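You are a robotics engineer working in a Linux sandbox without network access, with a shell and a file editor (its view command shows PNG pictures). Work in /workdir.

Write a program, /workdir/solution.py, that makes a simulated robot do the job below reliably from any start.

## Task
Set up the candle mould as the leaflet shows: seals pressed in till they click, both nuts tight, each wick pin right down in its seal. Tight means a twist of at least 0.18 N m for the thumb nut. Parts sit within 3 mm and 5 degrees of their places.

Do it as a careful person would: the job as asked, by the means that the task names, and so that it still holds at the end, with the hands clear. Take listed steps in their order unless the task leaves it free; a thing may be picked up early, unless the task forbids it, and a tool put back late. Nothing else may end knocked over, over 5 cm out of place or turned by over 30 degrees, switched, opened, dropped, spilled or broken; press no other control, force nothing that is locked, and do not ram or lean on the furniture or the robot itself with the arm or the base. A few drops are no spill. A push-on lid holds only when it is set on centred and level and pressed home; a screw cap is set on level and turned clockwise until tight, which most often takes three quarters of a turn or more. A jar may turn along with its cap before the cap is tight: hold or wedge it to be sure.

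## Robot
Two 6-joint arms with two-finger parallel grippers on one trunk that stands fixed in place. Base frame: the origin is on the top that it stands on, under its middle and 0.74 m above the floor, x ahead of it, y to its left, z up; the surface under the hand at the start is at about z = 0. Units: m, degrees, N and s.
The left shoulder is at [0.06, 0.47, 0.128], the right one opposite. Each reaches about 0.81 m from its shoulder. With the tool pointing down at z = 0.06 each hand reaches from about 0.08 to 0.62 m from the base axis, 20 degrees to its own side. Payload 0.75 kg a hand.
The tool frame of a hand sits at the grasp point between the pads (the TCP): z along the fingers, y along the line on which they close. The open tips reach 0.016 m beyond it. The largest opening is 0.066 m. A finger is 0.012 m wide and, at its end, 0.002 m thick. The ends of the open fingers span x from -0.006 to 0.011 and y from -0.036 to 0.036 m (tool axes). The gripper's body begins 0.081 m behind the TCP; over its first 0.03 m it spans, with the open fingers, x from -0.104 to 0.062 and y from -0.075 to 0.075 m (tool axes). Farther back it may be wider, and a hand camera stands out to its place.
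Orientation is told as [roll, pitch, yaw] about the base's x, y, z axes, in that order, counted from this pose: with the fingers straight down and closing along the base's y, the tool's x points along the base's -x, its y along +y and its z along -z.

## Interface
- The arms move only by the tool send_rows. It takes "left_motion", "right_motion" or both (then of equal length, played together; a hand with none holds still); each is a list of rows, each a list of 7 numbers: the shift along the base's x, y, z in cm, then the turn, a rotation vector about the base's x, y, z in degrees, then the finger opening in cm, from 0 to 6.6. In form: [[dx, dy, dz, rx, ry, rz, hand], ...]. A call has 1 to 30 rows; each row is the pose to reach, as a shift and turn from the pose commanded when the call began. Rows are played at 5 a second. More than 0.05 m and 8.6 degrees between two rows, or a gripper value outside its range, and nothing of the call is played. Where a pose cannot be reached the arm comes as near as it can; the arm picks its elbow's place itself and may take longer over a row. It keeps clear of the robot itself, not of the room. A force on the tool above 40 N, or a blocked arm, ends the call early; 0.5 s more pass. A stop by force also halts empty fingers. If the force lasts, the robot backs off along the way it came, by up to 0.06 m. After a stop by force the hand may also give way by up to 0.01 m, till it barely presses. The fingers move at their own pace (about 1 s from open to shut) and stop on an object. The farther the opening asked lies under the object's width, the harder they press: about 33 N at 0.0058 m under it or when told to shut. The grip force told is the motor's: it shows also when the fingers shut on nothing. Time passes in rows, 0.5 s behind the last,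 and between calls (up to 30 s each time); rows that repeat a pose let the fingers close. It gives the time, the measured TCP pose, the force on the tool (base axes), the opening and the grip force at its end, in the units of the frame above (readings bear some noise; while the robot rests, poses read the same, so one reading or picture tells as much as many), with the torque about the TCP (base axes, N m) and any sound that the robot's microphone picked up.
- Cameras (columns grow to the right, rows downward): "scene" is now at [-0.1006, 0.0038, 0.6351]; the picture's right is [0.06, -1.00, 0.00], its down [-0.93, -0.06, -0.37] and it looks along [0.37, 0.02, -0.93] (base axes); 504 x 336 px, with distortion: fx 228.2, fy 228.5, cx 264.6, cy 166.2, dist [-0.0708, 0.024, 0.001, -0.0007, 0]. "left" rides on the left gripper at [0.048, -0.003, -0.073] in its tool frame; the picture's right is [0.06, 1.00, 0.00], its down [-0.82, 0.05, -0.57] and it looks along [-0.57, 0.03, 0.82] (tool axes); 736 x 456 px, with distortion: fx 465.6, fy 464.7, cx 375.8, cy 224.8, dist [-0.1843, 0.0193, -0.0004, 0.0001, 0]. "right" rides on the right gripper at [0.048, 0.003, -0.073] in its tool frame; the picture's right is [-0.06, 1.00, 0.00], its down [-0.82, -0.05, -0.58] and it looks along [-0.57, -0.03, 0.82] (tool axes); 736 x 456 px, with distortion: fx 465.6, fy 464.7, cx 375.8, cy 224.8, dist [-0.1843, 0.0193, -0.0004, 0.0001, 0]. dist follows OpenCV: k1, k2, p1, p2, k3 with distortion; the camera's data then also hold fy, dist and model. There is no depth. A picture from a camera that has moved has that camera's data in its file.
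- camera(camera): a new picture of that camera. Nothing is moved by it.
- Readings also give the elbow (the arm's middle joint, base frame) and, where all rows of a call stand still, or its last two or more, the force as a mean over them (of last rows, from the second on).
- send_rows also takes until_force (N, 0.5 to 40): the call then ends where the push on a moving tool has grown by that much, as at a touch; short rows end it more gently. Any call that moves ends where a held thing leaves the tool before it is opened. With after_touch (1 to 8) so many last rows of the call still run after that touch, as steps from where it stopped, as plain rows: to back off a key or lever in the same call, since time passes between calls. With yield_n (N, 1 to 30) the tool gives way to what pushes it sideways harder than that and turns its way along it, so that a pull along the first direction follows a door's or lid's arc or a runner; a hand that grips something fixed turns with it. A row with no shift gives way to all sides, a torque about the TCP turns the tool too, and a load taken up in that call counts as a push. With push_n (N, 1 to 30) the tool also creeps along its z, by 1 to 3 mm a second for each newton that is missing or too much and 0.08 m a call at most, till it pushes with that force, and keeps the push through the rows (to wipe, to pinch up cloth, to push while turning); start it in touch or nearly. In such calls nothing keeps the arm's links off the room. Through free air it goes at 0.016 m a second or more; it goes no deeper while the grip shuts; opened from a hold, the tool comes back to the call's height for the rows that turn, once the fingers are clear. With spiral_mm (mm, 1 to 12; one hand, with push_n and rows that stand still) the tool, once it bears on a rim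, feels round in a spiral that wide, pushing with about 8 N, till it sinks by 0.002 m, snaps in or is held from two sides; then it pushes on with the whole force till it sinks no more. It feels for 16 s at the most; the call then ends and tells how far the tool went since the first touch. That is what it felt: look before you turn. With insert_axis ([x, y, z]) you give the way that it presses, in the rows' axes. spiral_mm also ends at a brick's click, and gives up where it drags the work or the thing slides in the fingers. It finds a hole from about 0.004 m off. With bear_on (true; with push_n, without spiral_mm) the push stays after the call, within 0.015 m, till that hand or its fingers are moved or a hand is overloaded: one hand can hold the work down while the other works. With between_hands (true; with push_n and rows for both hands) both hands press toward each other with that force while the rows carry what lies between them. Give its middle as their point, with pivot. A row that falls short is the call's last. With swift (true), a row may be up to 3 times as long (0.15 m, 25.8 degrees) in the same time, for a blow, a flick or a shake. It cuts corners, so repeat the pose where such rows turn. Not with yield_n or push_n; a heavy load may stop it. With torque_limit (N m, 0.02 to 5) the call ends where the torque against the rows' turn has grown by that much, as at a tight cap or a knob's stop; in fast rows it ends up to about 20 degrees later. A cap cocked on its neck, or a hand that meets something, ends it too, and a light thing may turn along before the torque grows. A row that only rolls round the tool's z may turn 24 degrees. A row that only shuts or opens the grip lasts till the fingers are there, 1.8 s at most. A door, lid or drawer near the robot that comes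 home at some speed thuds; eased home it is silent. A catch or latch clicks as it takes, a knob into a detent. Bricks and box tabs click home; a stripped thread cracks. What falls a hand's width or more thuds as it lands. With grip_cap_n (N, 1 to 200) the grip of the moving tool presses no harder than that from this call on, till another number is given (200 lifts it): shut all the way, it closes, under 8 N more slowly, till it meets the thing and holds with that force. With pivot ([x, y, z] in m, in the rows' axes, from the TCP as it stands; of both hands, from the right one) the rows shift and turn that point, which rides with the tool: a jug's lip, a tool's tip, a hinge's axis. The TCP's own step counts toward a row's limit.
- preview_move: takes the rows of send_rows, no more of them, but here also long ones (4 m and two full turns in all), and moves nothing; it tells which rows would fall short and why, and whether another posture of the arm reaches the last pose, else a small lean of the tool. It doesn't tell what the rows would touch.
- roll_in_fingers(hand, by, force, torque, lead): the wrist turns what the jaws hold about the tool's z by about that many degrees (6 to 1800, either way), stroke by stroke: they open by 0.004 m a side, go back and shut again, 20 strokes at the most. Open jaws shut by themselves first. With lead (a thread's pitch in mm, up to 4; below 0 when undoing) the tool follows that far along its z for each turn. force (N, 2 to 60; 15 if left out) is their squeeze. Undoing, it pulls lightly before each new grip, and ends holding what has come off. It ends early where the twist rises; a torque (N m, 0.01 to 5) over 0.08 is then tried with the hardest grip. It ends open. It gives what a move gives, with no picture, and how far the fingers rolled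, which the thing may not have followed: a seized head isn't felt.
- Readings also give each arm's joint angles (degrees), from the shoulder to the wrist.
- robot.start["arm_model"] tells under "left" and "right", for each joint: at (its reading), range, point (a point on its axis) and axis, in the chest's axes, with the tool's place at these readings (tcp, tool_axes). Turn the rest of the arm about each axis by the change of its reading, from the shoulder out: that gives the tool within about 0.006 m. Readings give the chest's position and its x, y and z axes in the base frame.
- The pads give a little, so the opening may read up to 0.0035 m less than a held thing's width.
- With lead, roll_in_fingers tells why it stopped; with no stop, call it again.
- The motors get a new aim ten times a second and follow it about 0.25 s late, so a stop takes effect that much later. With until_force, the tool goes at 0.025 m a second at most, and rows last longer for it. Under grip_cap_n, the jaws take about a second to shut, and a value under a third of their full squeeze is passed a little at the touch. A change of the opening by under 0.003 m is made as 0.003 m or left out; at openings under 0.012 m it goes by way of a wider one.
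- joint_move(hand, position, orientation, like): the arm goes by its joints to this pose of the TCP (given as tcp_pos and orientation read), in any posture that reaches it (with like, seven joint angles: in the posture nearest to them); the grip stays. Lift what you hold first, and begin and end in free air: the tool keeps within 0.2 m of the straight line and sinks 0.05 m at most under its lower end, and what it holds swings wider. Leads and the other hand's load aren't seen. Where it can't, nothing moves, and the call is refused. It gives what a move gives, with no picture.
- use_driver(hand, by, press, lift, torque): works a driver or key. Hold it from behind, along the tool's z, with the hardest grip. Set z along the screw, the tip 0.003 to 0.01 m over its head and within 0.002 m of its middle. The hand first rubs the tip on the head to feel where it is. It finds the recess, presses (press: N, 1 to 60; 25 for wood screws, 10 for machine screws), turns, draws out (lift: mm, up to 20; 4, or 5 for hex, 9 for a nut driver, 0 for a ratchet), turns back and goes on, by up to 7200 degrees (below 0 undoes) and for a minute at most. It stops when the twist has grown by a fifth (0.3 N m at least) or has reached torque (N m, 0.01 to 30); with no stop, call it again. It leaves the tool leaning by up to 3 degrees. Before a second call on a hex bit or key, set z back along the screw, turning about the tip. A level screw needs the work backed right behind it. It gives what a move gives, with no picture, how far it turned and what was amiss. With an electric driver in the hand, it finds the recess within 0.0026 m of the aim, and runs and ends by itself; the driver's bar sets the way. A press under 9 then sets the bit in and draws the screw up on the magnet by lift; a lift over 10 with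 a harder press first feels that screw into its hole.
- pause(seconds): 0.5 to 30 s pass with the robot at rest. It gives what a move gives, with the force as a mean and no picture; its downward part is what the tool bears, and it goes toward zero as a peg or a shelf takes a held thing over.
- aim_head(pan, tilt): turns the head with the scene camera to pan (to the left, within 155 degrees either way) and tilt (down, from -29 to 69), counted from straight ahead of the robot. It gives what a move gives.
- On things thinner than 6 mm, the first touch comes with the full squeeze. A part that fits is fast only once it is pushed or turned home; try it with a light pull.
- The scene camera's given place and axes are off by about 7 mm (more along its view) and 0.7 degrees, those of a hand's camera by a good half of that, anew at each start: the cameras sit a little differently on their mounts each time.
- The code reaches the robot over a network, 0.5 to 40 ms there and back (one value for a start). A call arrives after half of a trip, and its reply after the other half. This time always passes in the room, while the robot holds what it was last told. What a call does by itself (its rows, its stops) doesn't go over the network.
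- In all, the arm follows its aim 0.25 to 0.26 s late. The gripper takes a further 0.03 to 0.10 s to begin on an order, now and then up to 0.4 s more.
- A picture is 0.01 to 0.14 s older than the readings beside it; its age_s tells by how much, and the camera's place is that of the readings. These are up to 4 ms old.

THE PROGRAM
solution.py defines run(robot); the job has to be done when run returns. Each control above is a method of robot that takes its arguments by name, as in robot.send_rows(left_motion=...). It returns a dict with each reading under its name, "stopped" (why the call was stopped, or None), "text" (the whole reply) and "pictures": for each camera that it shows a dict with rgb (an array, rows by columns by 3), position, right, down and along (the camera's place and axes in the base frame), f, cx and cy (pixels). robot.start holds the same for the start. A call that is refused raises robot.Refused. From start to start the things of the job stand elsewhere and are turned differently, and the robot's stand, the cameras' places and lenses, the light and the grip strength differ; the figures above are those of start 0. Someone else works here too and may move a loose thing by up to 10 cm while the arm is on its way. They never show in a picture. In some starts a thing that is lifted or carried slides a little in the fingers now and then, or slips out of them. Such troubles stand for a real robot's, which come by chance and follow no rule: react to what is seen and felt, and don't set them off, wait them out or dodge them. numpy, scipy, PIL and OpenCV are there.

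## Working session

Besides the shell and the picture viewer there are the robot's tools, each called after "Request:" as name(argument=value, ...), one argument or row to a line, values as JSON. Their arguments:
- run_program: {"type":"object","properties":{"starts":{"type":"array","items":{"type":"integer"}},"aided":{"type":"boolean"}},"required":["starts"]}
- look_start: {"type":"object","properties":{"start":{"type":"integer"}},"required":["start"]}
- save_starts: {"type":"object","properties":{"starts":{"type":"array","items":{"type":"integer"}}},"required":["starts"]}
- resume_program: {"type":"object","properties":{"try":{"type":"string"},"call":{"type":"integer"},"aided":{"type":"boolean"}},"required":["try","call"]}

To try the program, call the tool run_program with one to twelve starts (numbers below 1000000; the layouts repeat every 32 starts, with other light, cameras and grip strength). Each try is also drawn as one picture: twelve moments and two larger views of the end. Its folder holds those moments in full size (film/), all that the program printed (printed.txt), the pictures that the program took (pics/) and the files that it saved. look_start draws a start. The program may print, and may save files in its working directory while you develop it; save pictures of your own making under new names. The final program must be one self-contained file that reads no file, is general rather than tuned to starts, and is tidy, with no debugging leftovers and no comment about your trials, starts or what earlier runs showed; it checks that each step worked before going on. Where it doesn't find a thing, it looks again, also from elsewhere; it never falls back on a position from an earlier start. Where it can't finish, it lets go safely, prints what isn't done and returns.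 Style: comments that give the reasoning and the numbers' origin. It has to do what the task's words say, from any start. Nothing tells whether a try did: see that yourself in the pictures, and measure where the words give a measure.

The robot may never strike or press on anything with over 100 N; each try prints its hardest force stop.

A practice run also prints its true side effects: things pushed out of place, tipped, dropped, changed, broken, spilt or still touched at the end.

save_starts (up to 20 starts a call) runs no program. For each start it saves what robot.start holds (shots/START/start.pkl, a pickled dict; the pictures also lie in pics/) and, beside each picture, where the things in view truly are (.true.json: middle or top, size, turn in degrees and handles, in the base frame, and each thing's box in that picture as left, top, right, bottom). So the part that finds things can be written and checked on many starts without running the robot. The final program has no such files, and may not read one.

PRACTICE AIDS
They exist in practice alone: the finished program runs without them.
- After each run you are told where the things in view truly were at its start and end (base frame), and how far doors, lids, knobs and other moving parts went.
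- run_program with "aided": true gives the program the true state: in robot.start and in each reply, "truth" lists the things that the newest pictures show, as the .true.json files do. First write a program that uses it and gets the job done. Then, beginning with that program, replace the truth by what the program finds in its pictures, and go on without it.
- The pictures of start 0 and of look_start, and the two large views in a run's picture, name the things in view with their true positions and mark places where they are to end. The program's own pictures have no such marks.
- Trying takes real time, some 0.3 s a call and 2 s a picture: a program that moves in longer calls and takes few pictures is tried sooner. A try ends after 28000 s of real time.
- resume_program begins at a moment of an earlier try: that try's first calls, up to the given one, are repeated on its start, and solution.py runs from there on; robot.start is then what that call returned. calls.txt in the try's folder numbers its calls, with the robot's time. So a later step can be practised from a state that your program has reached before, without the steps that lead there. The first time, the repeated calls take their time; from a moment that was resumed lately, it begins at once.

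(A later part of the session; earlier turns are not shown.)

```bash
cd /workdir && cat src/m5_see.py src/m6_eyes.py
```

```text
# ---------------------------------------------------------------------------
# Pictures
# ---------------------------------------------------------------------------

def ramp(x, a, b):
    return np.clip((x - a) / (b - a), 0, 1)


def colour_cues(image):
    """Maps from 0 to 255 of how red, green, ... each pixel is. Hues are log ratios of the
    channels, which shading leaves alone, and the wooden top sets the white balance."""
    red, green, blue = cv2.split(np.log(image + 5))
    warm, cool = red - green, blue - green
    wood = ((warm > 0.1) & (warm < 0.6) & (cool < -0.25) & (cool > -0.9) & (green > 4))[::4, ::4]
    if wood.mean() > 0.1:
        warm += 0.26 - np.median(warm[::4, ::4][wood])
        cool -= 0.39 + np.median(cool[::4, ::4][wood])
    cues = {"red": ramp(warm, 0.45, 0.75),
            "green": ramp(warm, 0.08, -0.06) * ramp(cool, 0.25, 0.12),
            "blue": ramp(cool, -0.05, 0.2) * ramp(warm, 0, -0.12),
            "yellow": ramp(cool, -0.58, -0.85) * ramp(warm, 0.75, 0.55),
            "white": ramp(cool, -0.32, -0.2) * ramp(warm, -0.05, 0.03) * ramp(green, 4, 4.4),
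            "dark": ramp((red + green + blue) / 3, 5.6, 1.6)}
    return {name: np.uint8(cue * 255) for name, cue in cues.items()}


class View:
    """A picture with the camera's pose; `depth` tells where the robot itself is in the way."""

    def __init__(self, picture, at, slack=5 * MM):
        """slack is how far off its place the view may show a thing."""
        self.pose, self.slack, self.dist = at, slack, picture["dist"]
        self.rgb = picture["rgb"]  # DEV
        self.focal = np.array([picture["f"], picture["fy"]])
        self.centre = np.array([picture["cx"], picture["cy"]])
        image = cv2.GaussianBlur(np.float32(picture["rgb"]), (0, 0), 0.8)
        self.size = np.array(image.shape[1::-1])
        self.depth = np.full(image.shape[:2], 255, np.uint8)       # centimetres
        self.cues = {**colour_cues(image), "any": image}

    def depths(self, P):
        return (P - self.pose[:3, 3]) @ self.pose[:3, 2]

    def sharpness(self, P):
        """How much the view counts at these points: fully from 1.2 pixels a millimetre on, and
        less where it grazes the table."""
        ray = self.pose[:3, 3] - P
        distance = np.linalg.norm(ray, axis=-1)
        return np.float32(np.minimum(self.focal[0] / 1200 / distance, 1) * ramp(ray[..., 2] / distance, 0.1, 0.8))

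    def project(self, P):
        L = apply(inverse(self.pose), P)
        z = np.maximum(L[..., 2], 1e-4)
        x, y = L[..., 0] / z, L[..., 1] / z
        k1, k2, p1, p2, _ = self.dist
        r = np.minimum(x * x + y * y, 2)          # the lens model holds no farther out
        g = 1 + k1 * r + k2 * r * r
        return np.stack([x * g + 2 * p1 * x * y + p2 * (r + 2 * x * x),
                         y * g + 2 * p2 * x * y + p1 * (r + 2 * y * y)], -1) * self.focal + self.centre

    @staticmethod
    def sample(image, uv, how=cv2.INTER_LINEAR):
        """uv has the shape (rows, columns, 2)."""
        return np.float32(cv2.remap(image, np.float32(uv), None, how, borderMode=cv2.BORDER_REPLICATE))

    def block(self, polygon, depth=0.0, grow=0):
        layer = np.full_like(self.depth, 255)
        corners, level = np.int32(np.clip(polygon, -9000, 9000)), int(depth * 100)
        cv2.fillPoly(layer, [corners], level)
        cv2.polylines(layer, [corners], True, level, 2 * grow + 1)
        np.minimum(self.depth, layer, out=self.depth)

    def block_balls(self, balls):
        depths = self.depths(balls[:, :3])
        for k in np.argsort(-depths):
            uv = self.project(balls[k, :3])
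            if depths[k] > 0.05 and np.abs(uv - self.centre).max() < 600:
                radius = int(self.focal[0] * balls[k, 3] / depths[k]) + 1
                cv2.circle(self.depth, np.int32(uv).tolist(), radius, int(depths[k] * 100), -1)

    def shows(self, P, others=()):
        """Which points are in the picture and hidden neither by the robot nor by other parts."""
        uv, z = self.project(P), self.depths(P)
        seen = (z > 0.03) & ((uv > 4) & (uv < self.size - 5)).all(1)
        column, row = np.int32(uv[seen]).T
        seen[seen] = self.depth[row, column] > 100 * z[seen]
        seen[seen] = ~hidden(P[seen], self.pose[:3, 3], others)
        return seen

    def contrast(self, cue, inner, outer):
        """From 0 to 1: how much stronger the cue is at the inner pixels than at the outer."""
        image = self.cues["dark" if cue == "shade" else cue]
        a, b = self.sample(image, inner), self.sample(image, outer)
        if cue == "any":
            return np.minimum(10 * np.abs(a - b).sum(-1) / ((a + b).sum(-1) + 30), 1)
        return np.clip((a - b) / {"dark": 25, "shade": 8}.get(cue, 150), 0, 1)


# ---------------------------------------------------------------------------
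# The edges by which a part is known. An edge is a cue and an array of rows: a point, the
# edge's direction there, and a point on the side where the cue is strong.
# ---------------------------------------------------------------------------

def edge_rows(P, direction, inner):
    return np.hstack(np.broadcast_arrays(P, direction, inner))


def circle(r, z, x=0.0, outside=False):
    P, out = Cylinder(r, z, z, x).loop()
    return edge_rows(P + z * UP, np.cross(UP, out), P + z * UP + out * (MM if outside else -MM))


def flanks(rod, eye):
    """The two straight sides of a cylinder's outline."""
    d = eye[:2] - (rod.x, 0)
    half = np.arccos(min(rod.r / norm(d), 1))
    z = np.linspace(rod.z0 + MM, rod.z1 - MM, min(int((rod.z1 - rod.z0) / (2.5 * MM)), 16))
    axis = np.outer(z, UP) + (rod.x, 0, 0)
    return np.vstack([edge_rows(axis + about_z(np.arctan2(d[1], d[0]) + a)[:, 0] * rod.r, UP, axis)
                      for a in (half, -half)])


def outline(solid, eye):
    """Where a solid's silhouette runs: between a face that is seen and one that is not."""
    P, out = solid.loop()
    facing = ((eye - P) * out).sum(1) > 0
    inner = P.mean(0) + UP * (solid.z0 + solid.z1) / 2
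    rows = [edge_rows(P + z * UP, np.cross(UP, out), inner)[facing != seen]
            for z, seen in ((solid.z1, eye[2] > solid.z1), (solid.z0, eye[2] < solid.z0))]
    return np.vstack(rows + ([flanks(solid, eye)] if isinstance(solid, Cylinder) else []))


def crease(solid, z, eye):
    """The upper edge of the sides that are well in view; shading alone marks it."""
    P, out = solid.loop()
    return edge_rows(P + z * UP, np.cross(UP, out), P.mean(0))[((eye - P) * out).sum(1) > 0.2 * norm(eye)][::2]


def seen_through(rows, r, z, x, eye):
    """The rows whose sight lines pass through a level circle."""
    through = rows[:, :2] + (eye[:2] - rows[:, :2]) * (z - rows[:, 2:3]) / (eye[2] - rows[:, 2:3])
    return rows[np.linalg.norm(through - (x, 0), axis=1) < r]


def bore(r, z0, z1, x, eye):
    """The outline of what is seen through a hole in a plate."""
    return np.vstack([seen_through(circle(r, z, x, outside=True), r, other, x, eye) for z, other in ((z0, z1), (z1, z0))])


def clear_of(rows, solids, eye, beyond=0.0, grow=0.5 * MM):
    """The rows whose sight lines, drawn on `beyond` the edge, meet none of the solids."""
    for solid in solids:
        rows = rows[~solid.hides(rows[:, :3] + beyond * (rows[:, :3] - eye), eye, grow)]
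    return rows


def joint_outline(solids, eye):
    """The silhouette of several solids together."""
    return np.vstack([clear_of(outline(s, eye), [o for o in solids if o is not s], eye, 1, 0) for s in solids])


def edges_of(part, eye):
    """The edges that an eye, given in the part's frame, sees of it. The sizes are those of the
    edges as they show, bevels included, fitted to pictures from all sides."""
    above = bool(eye[2] > part.height)
    if part.kind == "base":
        slab, posts = Box((-115, 115), (-40, 40), (2, 19), 8), part.solids[1:]
        sockets = np.vstack([circle(r + 1.8 * MM, 18.1 * MM, x) for r, x in zip(TUBE_R, SOCKET_X)])
        return [("green", clear_of(outline(slab, eye), posts, eye, 1, 1.5 * MM)),
                ("any", clear_of(crease(slab, 19.6 * MM, eye), posts, eye, 0, 1.5 * MM)),
                ("shade", clear_of(sockets, posts, eye, 0, 1.5 * MM)),
                ("any", np.vstack([flanks(Cylinder(3.9 * MM, 0.03, 0.149, post.x), eye) for post in posts]))]
    if part.kind == "seal":
        flange, plug = Cylinder(part.r + MM, 0, 15.3 * MM), Cylinder(part.r - 2.3 * MM, 15 * MM, 24.3 * MM)
        crown, funnel = Cylinder(part.r - 4.4 * MM, 24 * MM, part.height), part.r - 5.3 * MM
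        hole = seen_through(circle(1.8 * MM, 18.3 * MM), funnel - MM, part.height, 0, eye)
        shading = [crease(flange, 15.2 * MM, eye), circle(funnel, 26.6 * MM)[::2]] * (norm(eye) < 0.2)
        return [("red", joint_outline([flange, plug, crown], eye))] + above * [("dark", hole)] + [("any", rows) for rows in shading]
    if part.kind == "tube":
        # Polished steel mirrors its surroundings: only the rim stands out, and the inside is
        # dark only while the lower end is shut.
        # From farther than 0.2 m the rim's outer edge blurs into the inner, and its glare
        # narrows the opening by half a pixel.
        distance = norm(eye - part.height * UP)
        glare = 1.4 * MM * distance
        rim = [("any" if part.held or part.placed else "dark", circle(part.r - 1.45 * MM - glare, part.height))]
        rim += (distance < 0.2) * [("any", circle(part.r, part.height))]
        return above * rim + part.held * [("any", outline(part.solids[0], eye)[::2])]
    if part.kind == "pan":
        walls = [Box((-111, 111), y, (0, 22)) for y in ((-29, -26), (26, 29))]
        walls += [Box(x, (-29, 29), (0, 22)) for x in ((-111, -84), (84, 111))]
        holes = np.vstack([bore(r - 2.33 * MM, 4 * MM, 7.8 * MM, x, eye) for r, x in zip(TUBE_R, SOCKET_X)])
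        wells = [Box(x, (-26, 26), (0, 0)).loop() for x in ((-108, -87.5), (-85, 85), (87.5, 108))]
        rim = np.vstack([edge_rows(P, np.cross(UP, out), P - MM * out) for P, out in wells])
        return [("blue", outline(Box((-111, 111), (-28.85, 28.85), (0, 21)), eye)),
                ("any", clear_of(holes, walls, eye)[::1 + 3 * part.placed])] + (above and norm(eye) < 0.4) * [("shade", carried(rim[::2], pose(p=21.6 * MM * UP)))]
    if part.kind == "bridge":
        holes = [circle(1.9 * MM, 12.8 * MM, x) for x in SOCKET_X]
        holes += [circle(4.3 * MM, 14 * MM, x) for x in (-POST_X, POST_X) if not part.placed]
        return [("yellow", outline(part.solids[0], eye))] + above * [("dark", np.vstack(holes))]
    if part.kind == "nut":
        # The brass top may glint white, or stand against the yellow bridge.
        knurl = outline(Cylinder(13.3 * MM, 5.5 * MM, part.height), eye)
        return [("yellow", knurl[::2]), ("any", knurl[1::2]), ("any", circle(13.2 * MM, part.height)[::2]),
                ("any" if part.held or part.placed else "dark", circle(4 * MM, part.height))]
    if part.kind == "pin":
        head = [Cylinder(6.75 * MM, 114 * MM, 130 * MM), Cylinder(5.1 * MM, 130 * MM, part.height)]
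        # The shaft is a mirror. Its blunt end shows plainly only against the dark inside of the pan.
        tip = circle(1.3 * MM, 0, outside=True)
        tip = np.repeat(tip[tip[:, :2] @ eye[:2] > 0.2 * MM * norm(eye[:2])], 3, axis=0)
        shaft = flanks(Cylinder(1.5 * MM, 4 * MM, 110 * MM), eye)
        return [("dark", joint_outline(head, eye))] + part.held * [("any", clear_of(shaft, head, eye)), ("dark", tip)]
    t = np.linspace(0, 1, 24)[:, None]
    corners = np.array([(-0.21, 0, 0.15), (-0.21, 0, 0), (0.21, 0, 0), (0.21, 0, 0.15)])
    return [("white", np.vstack([edge_rows(a + t * (b - a), b - a, (0, 0, 0.1)) for a, b in zip(corners, corners[1:])]))]


def carried(rows, M):
    return np.hstack([apply(M, rows[:, :3]), rows[:, 3:6] @ M[:3, :3].T, apply(M, rows[:, 6:])])


def edges_in(view, parts, others):
    """The edges of some parts that the view shows, in the base frame, and what share they are
    of those that it would show with nothing in the way."""
    found, total = [], 1e-9
    for part in parts:
        rest = [p for p in others if p is not part]
        for cue, rows in edges_of(part, apply(inverse(part.pose), view.pose[:3, 3])):
            total += len(rows)
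            rows = carried(rows, part.pose @ np.diag([1, part.squash, 1, 1]))
            rows = rows[view.shows(rows[:, :3], rest)]
            if len(rows):
                found.append((cue, rows))
    return found, sum(len(rows) for _, rows in found) / total


# ---------------------------------------------------------------------------
# Fitting edges to a picture
# ---------------------------------------------------------------------------

class Fit:
    """Moves edges as one body till they lie on the picture's. The motion is a twist in `frame`:
    first searched for over +-spread, then refined under a prior of +-sigma. Afterwards `motion`
    is that motion in the base frame, `support` the share of the edges that the picture bears
    out (`supports` edge by edge) and `information` the inverse covariance of the twist."""

    def __init__(self, view, edges, frame, sigma, spread, reaches=(4, 3, 2, 2)):
        self.view, self.frame, self.count = view, frame, sum(len(rows) for _, rows in edges)
        self.x, self.support, self.information = np.zeros(6), 0.0, np.zeros((6, 6))
        self.supports = []
        if self.count >= 8:
            self.rows = carried(np.vstack([rows for _, rows in edges]), inverse(frame))
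            ends = np.cumsum([0] + [len(rows) for _, rows in edges])
            self.groups = [(cue, slice(a, b)) for (cue, _), a, b in zip(edges, ends, ends[1:])]
            self.search(np.array(spread, float))
            for reach in reaches:
                self.refine(np.array(sigma), reach)
            uv, normal, _ = self.lay()
            borne = self.contrast(uv[:, None], normal[:, None], 1.8)[:, 0] * self.snug
            self.support, self.supports = borne.mean(), [borne[rows].mean() for _, rows in self.groups]
        self.motion = frame @ twist(self.x) @ inverse(frame)

    def lay(self):
        """The edge points' pixels, their outward normals, and pixel motion per unit of twist."""
        at = lambda P, x: self.view.project(apply(self.frame @ twist(x), P))
        P = self.rows[:, :3]
        uv = at(P, self.x)
        along = at(P + 1e-5 * self.rows[:, 3:6], self.x) - uv
        normal = along[:, ::-1] * (1, -1) / (np.linalg.norm(along, axis=1, keepdims=True) + 1e-15)
        inward = at(P + 0.01 * (self.rows[:, 6:] - P), self.x) - uv
        normal *= np.where((normal * inward).sum(1) > 0, -1, 1)[:, None]
        return uv, normal, np.stack([at(P, self.x + d) - uv for d in 1e-6 * np.eye(6)], -1) / 1e-6

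    def contrast(self, uv, normal, width):
        return np.vstack([self.view.contrast(cue, uv[rows] - width * normal[rows], uv[rows] + width * normal[rows])
                          for cue, rows in self.groups])

    def search(self, spread):
        """Tries a grid of twists, as fine as 1500 tries allow, then finer ones round the best."""
        while spread.any():
            uv, normal, J = self.lay()
            pixels = spread * np.sqrt((J ** 2).sum(1).mean(0))
            width = 1.5
            while np.prod(2 * np.ceil(pixels / width) + 1) > 1500:
                width *= 1.2
            steps = np.ceil(pixels / width).astype(int)
            grid = np.array(list(itertools.product(*[np.arange(-n, n + 1) / max(n, 1) for n in steps])))
            score = self.contrast(uv[:, None] + (J @ (grid * spread).T).transpose(0, 2, 1), normal[:, None], width).mean(0)
            self.x = self.x + spread * grid[np.argmax(score - 0.01 * (grid ** 2).sum(1))]
            spread = np.minimum(1.5 * spread / np.maximum(steps, 1), 0.7 * spread) * (width > 2)

    def refine(self, sigma, reach):
        """Each point looks `reach` pixels along its normal for the steepest change of colour
        that has the right cue; the twist is then solved for with outliers weighted down."""
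        uv, normal, J = self.lay()
        J = (J * normal[:, :, None]).sum(1)
        t = np.arange(-reach - 1, reach + 1.1, 0.5)
        line = uv[:, None] + t[:, None] * normal[:, None]
        profile = sum(self.view.sample(self.view.cues["any"], line + k * normal[:, None, ::-1] * (1, -1)) for k in (-1, 0, 1)) / 3
        slope = np.linalg.norm(profile[:, 2:] - profile[:, :-2], axis=2)
        before, peak, after = slope[:, :-2], slope[:, 1:-1], slope[:, 2:]
        cue = 0.1 + 0.9 * self.contrast(line[:, 2:-2], normal[:, None], 1.8)
        merit = ((peak >= before) & (peak > after)) * np.sqrt(peak) * cue * np.exp(-(t[2:-2] / reach) ** 2)
        best = np.arange(len(uv)), merit.argmax(1)
        a, b, c = before[best], peak[best], after[best]
        offset = t[2:-2][best[1]] + np.clip(0.25 * (a - c) / (a - 2 * b + c - 1e-6), -0.5, 0.5)
        trust = (merit[best] > 0) * np.minimum(b / 5, 1) * np.sqrt(cue[best])
        step = np.zeros(6)
        for _ in range(4):
            w = trust / (1 + ((offset - J @ step) / (0.3 * reach)) ** 2)      # per square pixel
            self.information = J.T @ (J * w[:, None])
            step = np.linalg.solve(self.information + np.diag(sigma ** -2.0),
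                                   J.T @ (w * offset) - self.x / sigma ** 2)
        self.x = self.x + step
        # Real edges lie within half a pixel and 0.2 mm of the model's.
        play = 0.5 + 0.2 * MM * self.view.focal[0] / norm(apply(self.frame, self.rows[:, :3].mean(0)) - self.view.pose[:3, 3])
        self.snug = (merit[best] > 0) * np.exp(-0.5 * ((offset - J @ step) / play) ** 2)
        self.found, self.normal, self.w, self.left = uv + offset[:, None] * normal, normal, w, offset - J @ step  # DEV
# ---------------------------------------------------------------------------
# Cameras and calibration
# ---------------------------------------------------------------------------

# The hand cameras' usual places on the tool, averaged over many start readings.
MOUNT = {"left": twist(np.array([0.0481, -0.0028, -0.075, -0.4902, -0.4614, 1.4596])),
         "right": twist(np.array([0.0481, 0.0029, -0.075, -0.4691, -0.4979, 1.5744]))}
MOUNT_SIGMA = np.array([2.5 * MM, 2.5 * MM, 4.5 * MM] + [0.3 * DEG] * 3)
# Corners of the +y finger as its own camera sees them (tool frame, y from the pad): from the
# root along the inner edge, across the tip and back along the outer edge.
FINGER_CORNERS = MM * np.array([(-21.3, 5.47, -39.88), (-1.34, -0.02, 15.67), (6.47, -0.03, 15.55),
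                                (9.68, 5.08, 9.45), (19.15, 24.86, -37.28)])


def finger_corners(opening):
    return [(FINGER_CORNERS + (0, opening / 2, 0)) * (1, side, 1) for side in (1, -1)]


def finger_edges(opening):
    rows = []
    for c in finger_corners(opening):
        for a, b, t in ((c[1], c[0], np.linspace(0.06, 0.98, 24)), (c[1], c[2], np.linspace(0.15, 0.85, 8)),
                        (c[3], c[4], np.linspace(0.06, 0.98, 24))):
            rows.append(edge_rows(a + t[:, None] * (b - a), b - a, c.mean(0)))
    return np.vstack(rows)


def hide_fingers(view, tool, opening):
    for c, side in zip(finger_corners(opening), (1, -1)):
        uv = view.project(apply(tool, c))
        # Behind the outer edge the finger's carriage runs on to the picture's border.
        view.block(np.vstack([uv[:-1], uv[-1] + (0, -12), uv[-1] + (900 * side, -100), (uv[0, 0] + 900 * side, 2000),
                              uv[0] + 5 * (uv[0] - uv[1])]), grow=5)


def arm_balls(arm):
    """The arm and its gripper as overlapping balls; the first ten are its foot."""
    points, _, tool = skeleton(arm.shoulder, arm.q())
    chain = [(points[0] * (1, 1, 0.1), 0.1), (points[0], 0.06), (points[2], 0.06), (points[4], 0.045),
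             (apply(tool, (-0.015, 0, -0.1)), 0.095), (tool[:3, 3], 0.04)]
    return np.vstack([np.linspace(np.r_[a, r], np.r_[b, s], 10) for (a, r), (b, s) in zip(chain, chain[1:])])


POLE = np.linspace((-0.01, 0, 0.01, 0.04), (-0.09, 0, 0.55, 0.025), 25)


class Sighting:
    """The base as fitted in one picture of a hand camera."""

    def __init__(self, arm, q_read, in_camera, fit):
        self.arm, self.q_read, self.in_camera, self.support = arm, q_read, in_camera, fit.support
        # What the model of the arm leaves unexplained is about 0.3 mm and 0.06 degrees.
        jitter = np.diag([0.3 * MM] * 3 + [0.06 * DEG] * 3) ** 2
        self.information = np.linalg.inv(np.linalg.inv(fit.information + np.eye(6)) + jitter)
        self.misfit = 0.0


def carry_twist(M):
    """Turns a small twist in the frame M into one in the outer frame."""
    R = M[:3, :3]
    return np.block([[R, np.cross(M[:3, 3], R.T).T], [0 * R, R]])


def calibrate(arms, sightings, base):
    """The hands lie off their readings as if each joint had a fixed offset and each shoulder
    sat a little askew. Finds these errors and the cameras' mounts so that all sightings show
    the base in one place, level on the top, and returns that place. The spreads of the errors
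    are those seen over many calibrations."""
    offset_prior = np.diag((np.array([1, 0.5, 0.5, 2.5, 1.5, 2.5]) * DEG) ** -2)
    shoulder_prior = np.diag(np.array([5 * MM, 4 * MM, 3 * MM, 0.35 * DEG, 0.3 * DEG, 1e-5]) ** -2)
    base_prior = np.diag(np.array([0.1, 0.1, 0.2 * MM, 0.02 * DEG, 0.02 * DEG, 1]) ** -2)
    for _ in range(8):
        priors = [(base_prior, untwist(inverse(upright(*base[:2, 3], yaw_of(base))) @ base))]
        for arm in arms:
            priors += [(offset_prior, arm.offset), (shoulder_prior, untwist(inverse(arm.nominal) @ arm.shoulder)),
                       (arm.mount_information, untwist(inverse(arm.mount_by_fingers) @ arm.mount))]
        H, g = block_diag(*[W for W, _ in priors]), np.concatenate([W @ x for W, x in priors])
        for s in sightings:
            arm, q = s.arm, s.q_read + s.arm.offset
            camera = inverse(base) @ arm.tool(q) @ arm.mount
            miss = untwist(camera @ s.in_camera)
            J, first = np.zeros((6, len(g))), 6 + 18 * arms.index(arm)
            J[:, :6] = -np.eye(6)
            J[:, first:first + 18] = np.hstack([jacobian(inverse(base) @ arm.shoulder, q, np.zeros(3)),
                                                carry_twist(inverse(base) @ arm.shoulder), carry_twist(camera)])
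            s.misfit = np.sqrt(miss @ s.information @ miss / 6)
            weighted = J.T @ s.information / (1 + (s.misfit / 2) ** 2)
            H, g = H + weighted @ J, g + weighted @ miss
        step = -np.linalg.solve(H, g).reshape(-1, 6)
        base = base @ twist(step[0])
        for arm, (joints, shoulder, mount) in zip(arms, step[1:].reshape(-1, 3, 6)):
            arm.offset = arm.offset + joints
            arm.shoulder, arm.mount = arm.shoulder @ twist(shoulder), arm.mount @ twist(mount)
    return base


def fit_mount(arm, pictures):
    """Places a hand camera by the open fingers in its pictures."""
    tries = []
    for picture, opening in pictures:
        view = View(picture, MOUNT[arm.hand])
        rows = finger_edges(opening)
        tries.append(Fit(view, [("dark", rows[view.shows(rows[:, :3])])], view.pose, MOUNT_SIGMA,
                         (8 * MM, 8 * MM, 14 * MM, 0, 0, 0)))
    best = max(tries, key=lambda fit: fit.support)
    good = best.support > 0.5
    # The fingers moving one way in the camera's frame is the camera moving the other.
    arm.mount = arm.mount_by_fingers = MOUNT[arm.hand] @ inverse(twist(best.x * good))
    arm.mount_information = best.information * good + np.diag(MOUNT_SIGMA ** -2)
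    return best
```

```bash
cd /workdir && ls; ls runs 2>/dev/null | tail; cat dev/s5.py; cat dev/an.py; cat dev/devtail.py; cat dev/rs.py dev/x13.py dev/mk.py
```

```text
build.py
dev
mont.py
pics
runs
sheet.py
shots
solution.py
src
src_old1
src_old2
src_old3
src_old4
src_old5
start0
v
025_start7
026_start12
026_start3
027_start1
027_start12
027_start4
027_start7
028_start12
029_start12
030_start12
from an import *
r=Run(sys.argv[1]); lo,hi=map(int,sys.argv[2:4]); names=sys.argv[4].split(','); last={}
for i in range(lo,hi+1):
    name,k,R=r.log[i]
    if 'time' not in R: continue
    h=[h for h in('left','right') if h+'_motion' in k or k.get('hand')==h or k.get('camera')==h]; h=h[0] if h else 'left'
    R2=r.reading(i); T=[]
    for j,t in enumerate(r.truth(i)):
        if any(n in t['name'] for n in names):
            s='%s:%d,%d,%d t%d y%d'%(''.join(w[0] for w in t['name'].split()[:-1])+t['name'].split()[-1][:3],*(np.array(t['centre'])*1000).round(),t['tilt'],t['yaw'])
            if last.get((j,t['name']))!=s: T.append(s)
            last[j,t['name']]=s
    print(i,name[:4],h[0],'%.1f %.1f %.1f'%tuple(np.array(R2[h+'_tcp_pos'])*1000),'F %.0f %.0f %.0f'%tuple(R2[h+'_force']),'T%.2f'%R2[h+'_torque'][2],'o%.1f'%(R2[h+'_opening']*1000),R.get('heard','').upper(),'STOP'*bool(R.get('stopped')),' | '.join(T))
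from lib import *
exec(open('/workdir/dev/aid.py').read().split('RISE=')[0])
class Run:
    def __init__(s,name):
        s.dir=glob.glob(f'/workdir/runs/{name}')[0]; s.log,s.notes=pickle.load(open(s.dir+'/log.pkl','rb')); s.files={}
        for cam in('scene','left','right'):
            F=sorted(glob.glob(f'{s.dir}/pics/*_{cam}.png'),key=lambda f:int(f.split('/')[-1].split('_')[0])); I=[i for i,e in enumerate(s.log) if cam in (e[2].get('pictures') or {})]
            s.files.update({(i,cam):f for i,f in zip(I,F)})
    def truth(s,i):
        T=s.log[i][2].get('truth') or []; return T if isinstance(T,list) else T['things']
    def reading(s,i):
        while 'left_tcp_pos' not in s.log[i][2]: i-=1
        return s.log[i][2]
    def picture(s,i):
        cam,p=next(iter(s.log[i][2]['pictures'].items())); return cam,{**p,'rgb':cv2.imread(s.files[i,cam])[:,:,::-1].copy()}
    def view(s,i):
        cam,p=s.picture(i); n=next(n for n in s.notes if n[0]==i and n[1]=='view'); v=View(p,n[3]); v.tool=n[4]; v.cam=cam; v.i=i
        if cam!='scene': v.opening=s.reading(i)[cam+'_opening']; hide_fingers(v,v.tool,v.opening)
        return v
    def gauge(s):
        c=[n for n in s.notes if n[1]=='calibration']
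        if not c: return np.eye(4)
        for i in range(len(s.log)):
            b=[p for p in parts_from_truth(s.truth(i)) if p.kind=='base']
            if b: return c[-1][4]@inverse(b[0].pose)
        return np.eye(4)
def tw(x): return '(%s|%s)'%(' '.join('%.1f'%v for v in x[:3]/MM),' '.join('%.1f'%v for v in x[3:]/DEG))
def timeline(r,lo=0,hi=99999,skip=()):
    G=inverse(r.gauge())
    def versus(i,name,at):
        while i>0 and not r.truth(i): i-=1
        kind,size=next((v for k,v in NAMES.items() if Part(*v).name==name),(None,None))
        if kind is None: return ''
        m=apply(G@at,(0,0,Part(kind,size).height/2)); T=[t for t in r.truth(i) if NAMES.get(t['name'])==(kind,size)]
        if not T: return 'no truth'
        t=min(T,key=lambda t:norm(m-t['centre'])); return 'err %s tilt %.1f/%s'%(((m-t['centre'])/MM).round(1),tilt_of(at)/DEG,t['tilt'])
    for n in r.notes:
        i,k,a=n[0],n[1],n[2:]
        if not lo<=i<=hi or k in skip or k in('follow','offer','view'): continue
        t='%d %.0fs %s'%(i,r.reading(i)['time'],k)
        if k=='settle': print(t,a[1],tw(a[2]))
        elif k=='calibration': print(t,' '.join('%s%.1f/%.2f'%(h[0],m,s) for h,m,s in a[0]),[(o/DEG).round(1).tolist() for o,_,_ in a[1]])
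        elif k=='find': print(t,'missing',a[0],'hints',np.round(a[1],2).tolist())
        elif k=='plan': print('==',t,a[0],'cost %.1f'%a[1],*a[2:5],a[5][:3,3].round(3))
        elif k=='measure': print(t,a[0],'flip %.0f sup %.2f n %d'%a[1:4],'moved',tw(gap(a[5],a[4])),versus(i,a[0],a[4]))
        elif k=='grip': print(t,a[0],'short %.1f F %.0f'%(a[1]/MM,a[2]))
        elif k=='grasp': print(t,'sup %.2f n %d'%a[1:3],tw(a[3]),versus(i,a[0],a[4]))
        elif k=='local': print(t,'sup %.2f n %d'%a[1:3],tw(a[3]))
        elif k=='stage': print(t,'%.0f'%(a[1]/MM),tw(a[2]),a[3],r.log[i][2].get('heard',''))
        elif k=='mould': print(t,tw(a[0]),'sup %.2f n %d'%a[1:3])
        elif k=='seated': print(t,a[0],'sup %.2f n %d'%a[1:3],tw(a[3]))
        elif k=='gone': print(t,'%.2f w %.2f'%a[:2],tw(a[2]))
        elif k in('first','pull'): print(t,a[0]/MM,a[1])
        elif k=='poke': print(t,tw(a[0]),a[1])
        elif k=='wrench': print(t,'%.0f %.2f'%(a[0]/DEG,a[1]),end='; ')
        elif k=='stroke': print(t,a[0],'z %.2f turn %.0f T%.2f o%.1f'%(a[1]/MM,a[2]/DEG,a[3][2],a[4]/MM))
        else: print(t,*a)
def pics(r,idx,cols=3,scale=.7,out='/workdir/v/a.png'):
    ims=[]
    for i in idx:
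        cam,p=r.picture(i); im=cv2.resize((255*(p['rgb'][:,:,::-1]/255.)**.75).astype(np.uint8),(736,456)); cv2.putText(im,'%d %s'%(i,cam),(4,20),0,.7,(0,255,255),2); ims.append(im)
    sheet(ims,cols,out,scale)
if __name__=='__main__':
    r=Run(sys.argv[1]); a=[int(x) for x in sys.argv[2:4]]; timeline(r,*a,skip=sys.argv[4].split(',') if len(sys.argv)>4 else ())

# ---- development wrapper ----
import pickle, time, traceback, os, sys
np.set_printoptions(linewidth=250,suppress=True,precision=2)
class Rec:
    def __init__(s,r):
        s.r=r; s.start=r.start; s.Refused=r.Refused; s.log=[('start',{},s.slim(r.start))]; s.notes=[]; s.trace=open('trace.txt','w')
    def slim(s,r):
        r={k:v for k,v in r.items() if k!='text'}
        if r.get('pictures'): r['pictures']={c:{k:v for k,v in p.items() if k!='rgb'} for c,p in r['pictures'].items()}
        return r
    def dump(s):
        pickle.dump((s.log,s.notes),open('log.pkl','wb'))
    def note(s,*a):
        s.notes.append((len(s.log)-1,)+a)
        if a[0] in('plan','find','trouble'): s.dump()
        if a[0] in('plan','trouble'): print(len(s.log)-1,a[:6],'cpu %.0f'%time.process_time(),file=s.trace,flush=True)
    def __getattr__(s,name):
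        f=getattr(s.r,name)
        def g(**k):
            try: r=f(**k)
            except s.Refused as e: s.log.append((name,k,{'refused':str(e)})); print('REFUSED',name,e); raise
            s.log.append((name,k,s.slim(r)))
            if r.get('stopped') and 'torque grew' not in r['stopped']: print('  [%d]'%(len(s.log)-1),r['stopped'][:150])
            if r.get('heard') and r['heard']!='snap': print('  [%d] heard'%(len(s.log)-1),r['heard'])
            return r
        return g
def run(robot):
    global NOTE
    rec=Rec(robot); t=time.time(); NOTE=rec.note
    try: main(rec)
    except Exception: traceback.print_exc(file=sys.stdout)
    finally:
        rec.dump(); print('real %.0f cpu %.0f calls %d'%(time.time()-t,time.process_time(),len(rec.log)))

def restore(robot):
    if 'left_tcp_pos' not in robot.start: robot.start=robot.pause(seconds=.5)
    S=pickle.load(open('/workdir/dev/state.pkl','rb')); job=Job(robot); job.G=S['G']
    for a,(o,s,m) in zip(job.arms,S['cal']): a.offset,a.shoulder,a.mount=o,s,m; a.opening=min(a.read('opening'),OPEN) if a.read('grip_force')<10 else 0
    for name,at,placed in S['things']:
        p=next(p for p in [job.base,job.leaflet,job.block]+job.kit if p.name==name and p.pose is None); p.pose,p.placed=at,placed
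    job.head_mount=S['head']; x,y=S['base0'][:2,3]
    job.area=(np.abs(TABLE[..., 0] - x) < 0.36) & (np.abs(TABLE[..., 1] - y) < 0.53)
    job.neighbours=[Box((-200, 300), (-800, -515), (0, 110)).balls(0.02) + (x, y, 0, 0)]
    NOTE("calibration",[],S['cal'],S['base0'])
    return job
def truth(job,*names):
    T=job.link.latest.get('truth') or []; T=T if isinstance(T,list) else T['things']
    return [t for t in T if any(n in t['name'] for n in names)]
def say(job,arm,tag,*names):
    print(tag,'T%.2f o%.1f q%.0f'%(arm.read('torque')[2],arm.read('opening')/MM,arm.q_read()[5]/DEG),job.link.latest.get('heard',''),' | '.join('%d,%d,%d t%d y%d'%(*(np.array(t['centre'])*1000).round(),t['tilt'],t['yaw']) for t in truth(job,*names)))

def main(robot):
    job=restore(robot)
    for a in job.arms: a.take_charge()
    for n,x in zip([p for p in job.kit if p.kind=='nut'],(-POST_X,POST_X)):
        n.pose=job.base.pose@upright(x,0,0,NUT_SNUG); n.placed=True; n.turned=2016*DEG
    job.tighten_nuts()
    job.leave_nuts()
    for n in job.kit:
        if n.kind=='nut': n.pose[2,3]=SEAT_Z['nut']
    job.step('pin')
    job.clear_hands()
# mk.py RUN CALL : state for resume
from ds import *
r=Run(sys.argv[1]); call=int(sys.argv[2]); cal=[n for n in r.notes if n[1]=='calibration'][-1]; G=r.gauge()
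S={'cal':cal[3],'base0':cal[4],'G':G}
n=[n for n in r.notes if n[1]=='view' and n[2]=='scene' and n[0]>cal[0]][0]; p=r.log[n[0]][2]['pictures']['scene']
raw=pose(Rotation.from_matrix(np.array([p[k] for k in('right','down','along')]).T).as_matrix(),p['position'])
later=[m for m in r.notes if m[1]=='view' and m[2]=='scene' and m[0]>n[0]]
if later:
    p=r.log[later[0][0]][2]['pictures']['scene']; S['head']=inverse(pose(Rotation.from_matrix(np.array([p[k] for k in('right','down','along')]).T).as_matrix(),p['position']))@later[0][3]
else: S['head']=np.eye(4)
f=[n for n in r.notes if n[1]=='find' and not n[2]][0]; known=[[name,at] for name,at in f[4]]
pins=np.array([at[:2,3] for name,at in known if name=='pin']); al=np.linalg.svd(pins-pins.mean(0))[2][0]; known.append(['block',upright(*pins.mean(0),np.arctan2(al[1],al[0]))])
# follow each thing through the truth
for i in range(f[0],call+1):
    T=[t for t in r.truth(i) if t['name'] in NAMES]
    for name in {t['name'] for t in T}:
        P=Part(*NAMES[name]); mine=[k for k in known if k[0]==P.name]; ts=[t for t in T if t['name']==name]
        ats=[G@upright(*t['centre'][:2],t['yaw']*DEG,t['centre'][2]-P.height/2 if t['foot_top_z'][0]>.006 else t['foot_top_z'][0]) for t in ts]
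        best=min(itertools.permutations(range(len(mine)),len(ats)),key=lambda pm:sum(norm(mine[j][1][:3,3]-a[:3,3])**.5 for j,a in zip(pm,ats)))
        for j,a in zip(best,ats): mine[j][1]=a
B=[at for name,at in known if name=='base'][0]
for k in known:
    kind=k[0].split()[-1]; L=inverse(B)@k[1]; k.append(False)
    if kind in SEAT_Z and abs(L[1,3])<4*MM and abs(L[0,3])<.11 and -2*MM<L[2,3]-SEAT_Z[kind]<9*MM:
        x=min([0] if kind in('pan','bridge') else list(SOCKET_X)+[-POST_X,POST_X],key=lambda x:abs(x-L[0,3]))
        k[1]=B@upright(x,0,0,SEAT_Z[kind] if kind!='nut' else L[2,3]); k[2]=True
S['things']=known; pickle.dump(S,open('/workdir/dev/state.pkl','wb'))
for k in known: print(k[0],(k[1][:3,3]/MM).round(),k[2],end='; ')
```

```bash
cd /workdir/dev && python3 s5.py 030_start12 128 245 'wick pin,seal,small' 2>&1 | cut -c1-330
```

```text
138 send l 397.4 177.6 203.8 F 6 -13 0 T0.29 o30.4   smtub:305,26,69 t0 y76 | wpin:436,285,72 t1 y-90 | wpin:436,240,72 t1 y-90 | wpin:436,195,72 t1 y-90 | ssea:305,26,29 t0 y-4 | msea:305,-23,29 t0 y73 | lsea:305,-80,29 t0 y-140
139 send l 426.7 192.7 169.7 F 0 -1 4 T0.36 o30.4   
141 send l 426.4 191.3 171.3 F 0 -1 -6 T-0.31 o30.4   
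142 send l 425.0 192.0 125.6 F 0 -0 4 T0.30 o30.4   
143 send l 425.6 191.8 124.6 F -1 2 0 T-0.06 o30.4   
144 send l 425.7 191.8 124.5 F -2 3 1 T-0.09 o12.4   
145 send l 426.2 191.7 170.1 F 3 -2 -7 T-0.33 o12.4   wpin:436,194,117 t1 y-90
146 send l 364.0 155.6 189.9 F -6 9 -4 T-0.17 o12.4   wpin:395,116,165 t72 y12
147 send l 278.7 -16.9 317.6 F -10 10 -6 T0.29 o12.4   wpin:289,-23,259 t18 y114
148 send l 294.9 -70.7 283.7 F 10 -10 4 T-0.34 o12.4   wpin:289,-80,225 t2 y120
150 send l 311.7 -72.5 266.5 F -13 13 -4 T0.37 o12.4   wpin:305,-81,207 t1 y120
151 send l 311.9 -71.5 269.8 F -8 8 -2 T0.18 o12.4   wpin:304,-79,211 t1 y120
152 send l 312.1 -71.1 267.7 F -13 12 -3 T0.34 o12.4   wpin:305,-79,209 t1 y120
153 send l 312.2 -71.4 266.7 F 5 -4 3 T-0.24 o12.4   wpin:305,-79,208 t1 y120
154 send l 311.7 -71.9 255.9 F 17 -17 1 T-0.32 o12.4   wpin:305,-80,197 t1 y120
155 send l 311.3 -71.3 237.6 F 12 -13 1 T-0.36 o12.4   wpin:304,-80,179 t1 y120
156 send l 312.1 -72.0 211.1 F 2 -2 3 T-0.37 o12.4   wpin:305,-80,152 t1 y120
157 send l 312.2 -71.7 190.6 F 2 0 3 T-0.34 o12.4   wpin:305,-80,132 t1 y120
158 send l 312.9 -72.3 165.7 F 2 1 4 T-0.35 o12.4   wpin:305,-80,107 t0 y120
159 send l 312.9 -72.3 165.1 F 2 -2 3 T-0.29 o12.4   wpin:305,-80,106 t1 y120
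160 send l 312.8 -72.3 165.7 F -1 1 1 T0.08 o21.2   wpin:305,-80,92 t0 y129
161 send l 312.5 -73.0 175.6 F 2 -3 -6 T0.35 o21.2   
162 send l 302.3 472.6 322.3 F 8 -0 4 T-0.01 o21.2   
164 send r 299.1 -71.4 197.7 F -7 -12 -4 T-0.03 o0.0   
165 send r 299.9 -71.8 194.3 F 2 3 4 T0.04 o0.0   
166 send r 300.3 -72.1 177.4 F 2 4 12 T0.05 o0.0   
167 send r 300.2 -71.7 198.7 F 1 0 -7 T-0.04 o0.0   
168 send r 212.9 -88.5 276.0 F 5 8 1 T0.03 o65.6   
170 send r 310.2 -464.4 322.5 F 8 0 5 T-0.07 o65.6   
175 send l 432.1 296.4 192.4 F -1 -1 4 T0.31 o30.4   
176 send l 427.1 237.1 172.7 F -0 -2 4 T0.34 o30.4   
178 send l 427.2 235.4 173.8 F -4 8 -1 T-0.31 o30.4   
179 send l 426.8 236.1 128.7 F 0 -2 4 T0.35 o30.4   
180 send l 426.1 236.8 126.6 F -0 -1 4 T0.31 o12.4   wpin:435,240,72 t0 y-90
181 send l 427.3 235.9 173.0 F 2 -2 -6 T-0.32 o12.4   wpin:436,239,118 t0 y-90
182 send l 355.9 139.1 174.8 F -8 9 -4 T-0.02 o12.4   wpin:393,109,141 t64 y29
183 send l 297.5 -16.2 292.7 F -9 8 -2 T0.12 o12.4   wpin:292,-24,232 t1 y108
184 send l 297.7 -16.4 280.1 F 16 -16 4 T-0.34 o12.4   wpin:291,-23,219 t0 y108
186 send l 312.1 -15.6 270.9 F -12 11 -4 T0.35 o12.4   wpin:306,-23,210 t0 y108
187 send l 311.4 -15.1 265.9 F 5 -2 4 T-0.15 o12.4   wpin:305,-21,205 t1 y108
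188 send l 311.0 -16.2 270.2 F -7 8 -4 T0.25 o12.4   wpin:304,-23,209 t0 y108
189 send l 311.8 -15.3 269.0 F -10 7 -4 T0.34 o12.4   wpin:305,-22,208 t1 y108
190 send l 311.0 -15.4 259.1 F 13 -12 3 T-0.31 o12.4   wpin:305,-22,198 t0 y107
191 send l 311.1 -15.3 238.9 F 13 -11 2 T-0.32 o12.4   wpin:305,-22,178 t1 y107
192 send l 311.4 -16.1 211.3 F -4 3 1 T0.00 o12.4   wpin:305,-23,151 t0 y107
193 send l 311.9 -16.3 191.3 F 1 0 4 T-0.32 o12.4   wpin:305,-23,131 t0 y107
194 send l 312.4 -15.9 166.1 F 1 -1 4 T-0.35 o12.4   wpin:305,-22,106 t0 y107
195 send l 312.4 -15.8 165.9 F 1 -1 3 T-0.18 o12.4   
196 send l 312.4 -15.8 165.7 F 1 -0 2 T-0.02 o20.4   wpin:305,-22,92 t0 y110
197 send l 312.8 -15.8 185.5 F 1 -4 -7 T0.32 o20.4   
199 send l 296.6 -21.9 215.6 F -4 6 -3 T-0.08 o0.0   
200 send l 302.3 -22.7 196.1 F 12 -23 6 T0.02 o0.0   
201 send l 303.0 -22.6 195.7 F -2 4 -6 T0.00 o0.0   
202 send l 303.4 -23.4 191.3 F 9 -19 5 T0.03 o0.0   
203 send l 303.6 -23.2 177.3 F 6 -11 16 T-0.01 o0.0   wpin:305,-23,92 t0 y110
204 send l 304.3 -23.8 198.0 F -8 16 -7 T0.02 o0.0   wpin:305,-22,92 t0 y110
205 send l 301.2 470.8 322.5 F 8 -1 4 T0.01 o0.0   
206 send r 212.6 -89.1 277.0 F -5 -10 -6 T-0.01 o65.6   
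208 send r 310.1 -464.1 321.6 F 8 0 6 T-0.07 o65.6   
211 send l 439.9 292.0 177.3 F -10 1 -0 T-0.21 o30.0   
213 send l 440.9 291.9 177.5 F -12 2 -1 T-0.04 o30.0   
214 send l 442.2 292.0 133.0 F 0 1 4 T-0.21 o30.0   
215 send l 440.4 291.6 129.4 F 3 -0 3 T-0.23 o30.0   
216 send l 440.7 291.3 131.2 F -8 0 2 T0.04 o30.0   
217 send l 441.6 291.7 131.6 F -5 -0 -0 T0.14 o30.0   
218 send l 441.7 291.8 131.6 F -4 -0 1 T0.14 o12.4   
219 send l 441.6 291.2 176.8 F 3 0 -6 T0.23 o12.4   wpin:436,284,116 t1 y-90
220 send l 290.6 34.8 282.0 F 1 -1 5 T-0.27 o12.4   wpin:289,26,220 t1 y-60
222 send l 305.9 34.4 271.6 F -6 5 -0 T-0.27 o12.4   wpin:305,26,210 t0 y-60
223 send l 306.5 34.8 269.4 F -0 -0 3 T0.14 o12.4   wpin:305,26,208 t0 y-60
224 send l 305.1 34.1 272.3 F -6 6 -1 T-0.11 o12.4   wpin:304,26,211 t0 y-60
225 send l 306.1 33.9 271.2 F 1 -2 4 T0.09 o12.4   wpin:305,25,210 t0 y-60
226 send l 304.7 34.2 258.2 F 2 -1 4 T-0.30 o12.4   wpin:304,26,197 t1 y-60
227 send l 305.3 34.4 237.1 F 1 -1 4 T-0.28 o12.4   wpin:305,26,176 t1 y-60
228 send l 305.5 34.4 214.4 F 1 2 5 T-0.31 o12.4   wpin:305,26,153 t1 y-60
229 send l 306.1 34.8 192.0 F 1 1 4 T-0.33 o12.4   wpin:305,27,131 t1 y-60
230 send l 306.5 34.3 167.9 F 1 1 5 T-0.34 o12.4   wpin:306,26,107 t1 y-60
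231 send l 306.5 34.4 167.4 F 2 -0 3 T-0.37 o12.4   
232 send l 306.4 34.4 167.4 F -1 -1 1 T0.19 o21.2   wpin:306,26,93 t0 y-58
234 send l 281.8 -0.4 212.7 F -8 13 -6 T0.08 o0.0   smtub:305,26,68 t0 y77 | wpin:306,25,93 t2 y-59 | ssea:305,26,28 t0 y-3
235 send l 303.5 22.6 196.8 F 12 -21 6 T0.00 o0.0   
236 send l 303.5 22.8 194.5 F 8 -14 2 T0.04 o0.0   
237 send l 305.1 23.2 191.5 F 1 -3 -5 T0.00 o0.0   
238 send l 306.4 24.0 179.9 F -0 -2 17 T-0.02 o0.0   smtub:305,26,69 t0 y80 | wpin:306,25,96 t2 y-59 | wpin:305,-22,93 t0 y109 | wpin:305,-80,93 t0 y129 | ssea:305,26,29 t0 y-4
239 send l 305.4 23.4 195.9 F -8 17 -7 T-0.05 o0.0 POP  smtub:305,26,68 t0 y80 | wpin:306,25,97 t3 y-59 | wpin:305,-22,92 t0 y109 | wpin:305,-80,92 t0 y129 | ssea:305,26,28 t0 y-4
240 send l 302.7 472.7 321.9 F 8 -0 6 T0.01 o0.0   
241 send r 212.8 -88.9 276.6 F -4 -11 -5 T0.02 o65.6   
245 send r 313.4 24.6 213.6 F -17 -17 -5 T-0.29 o29.6   
```

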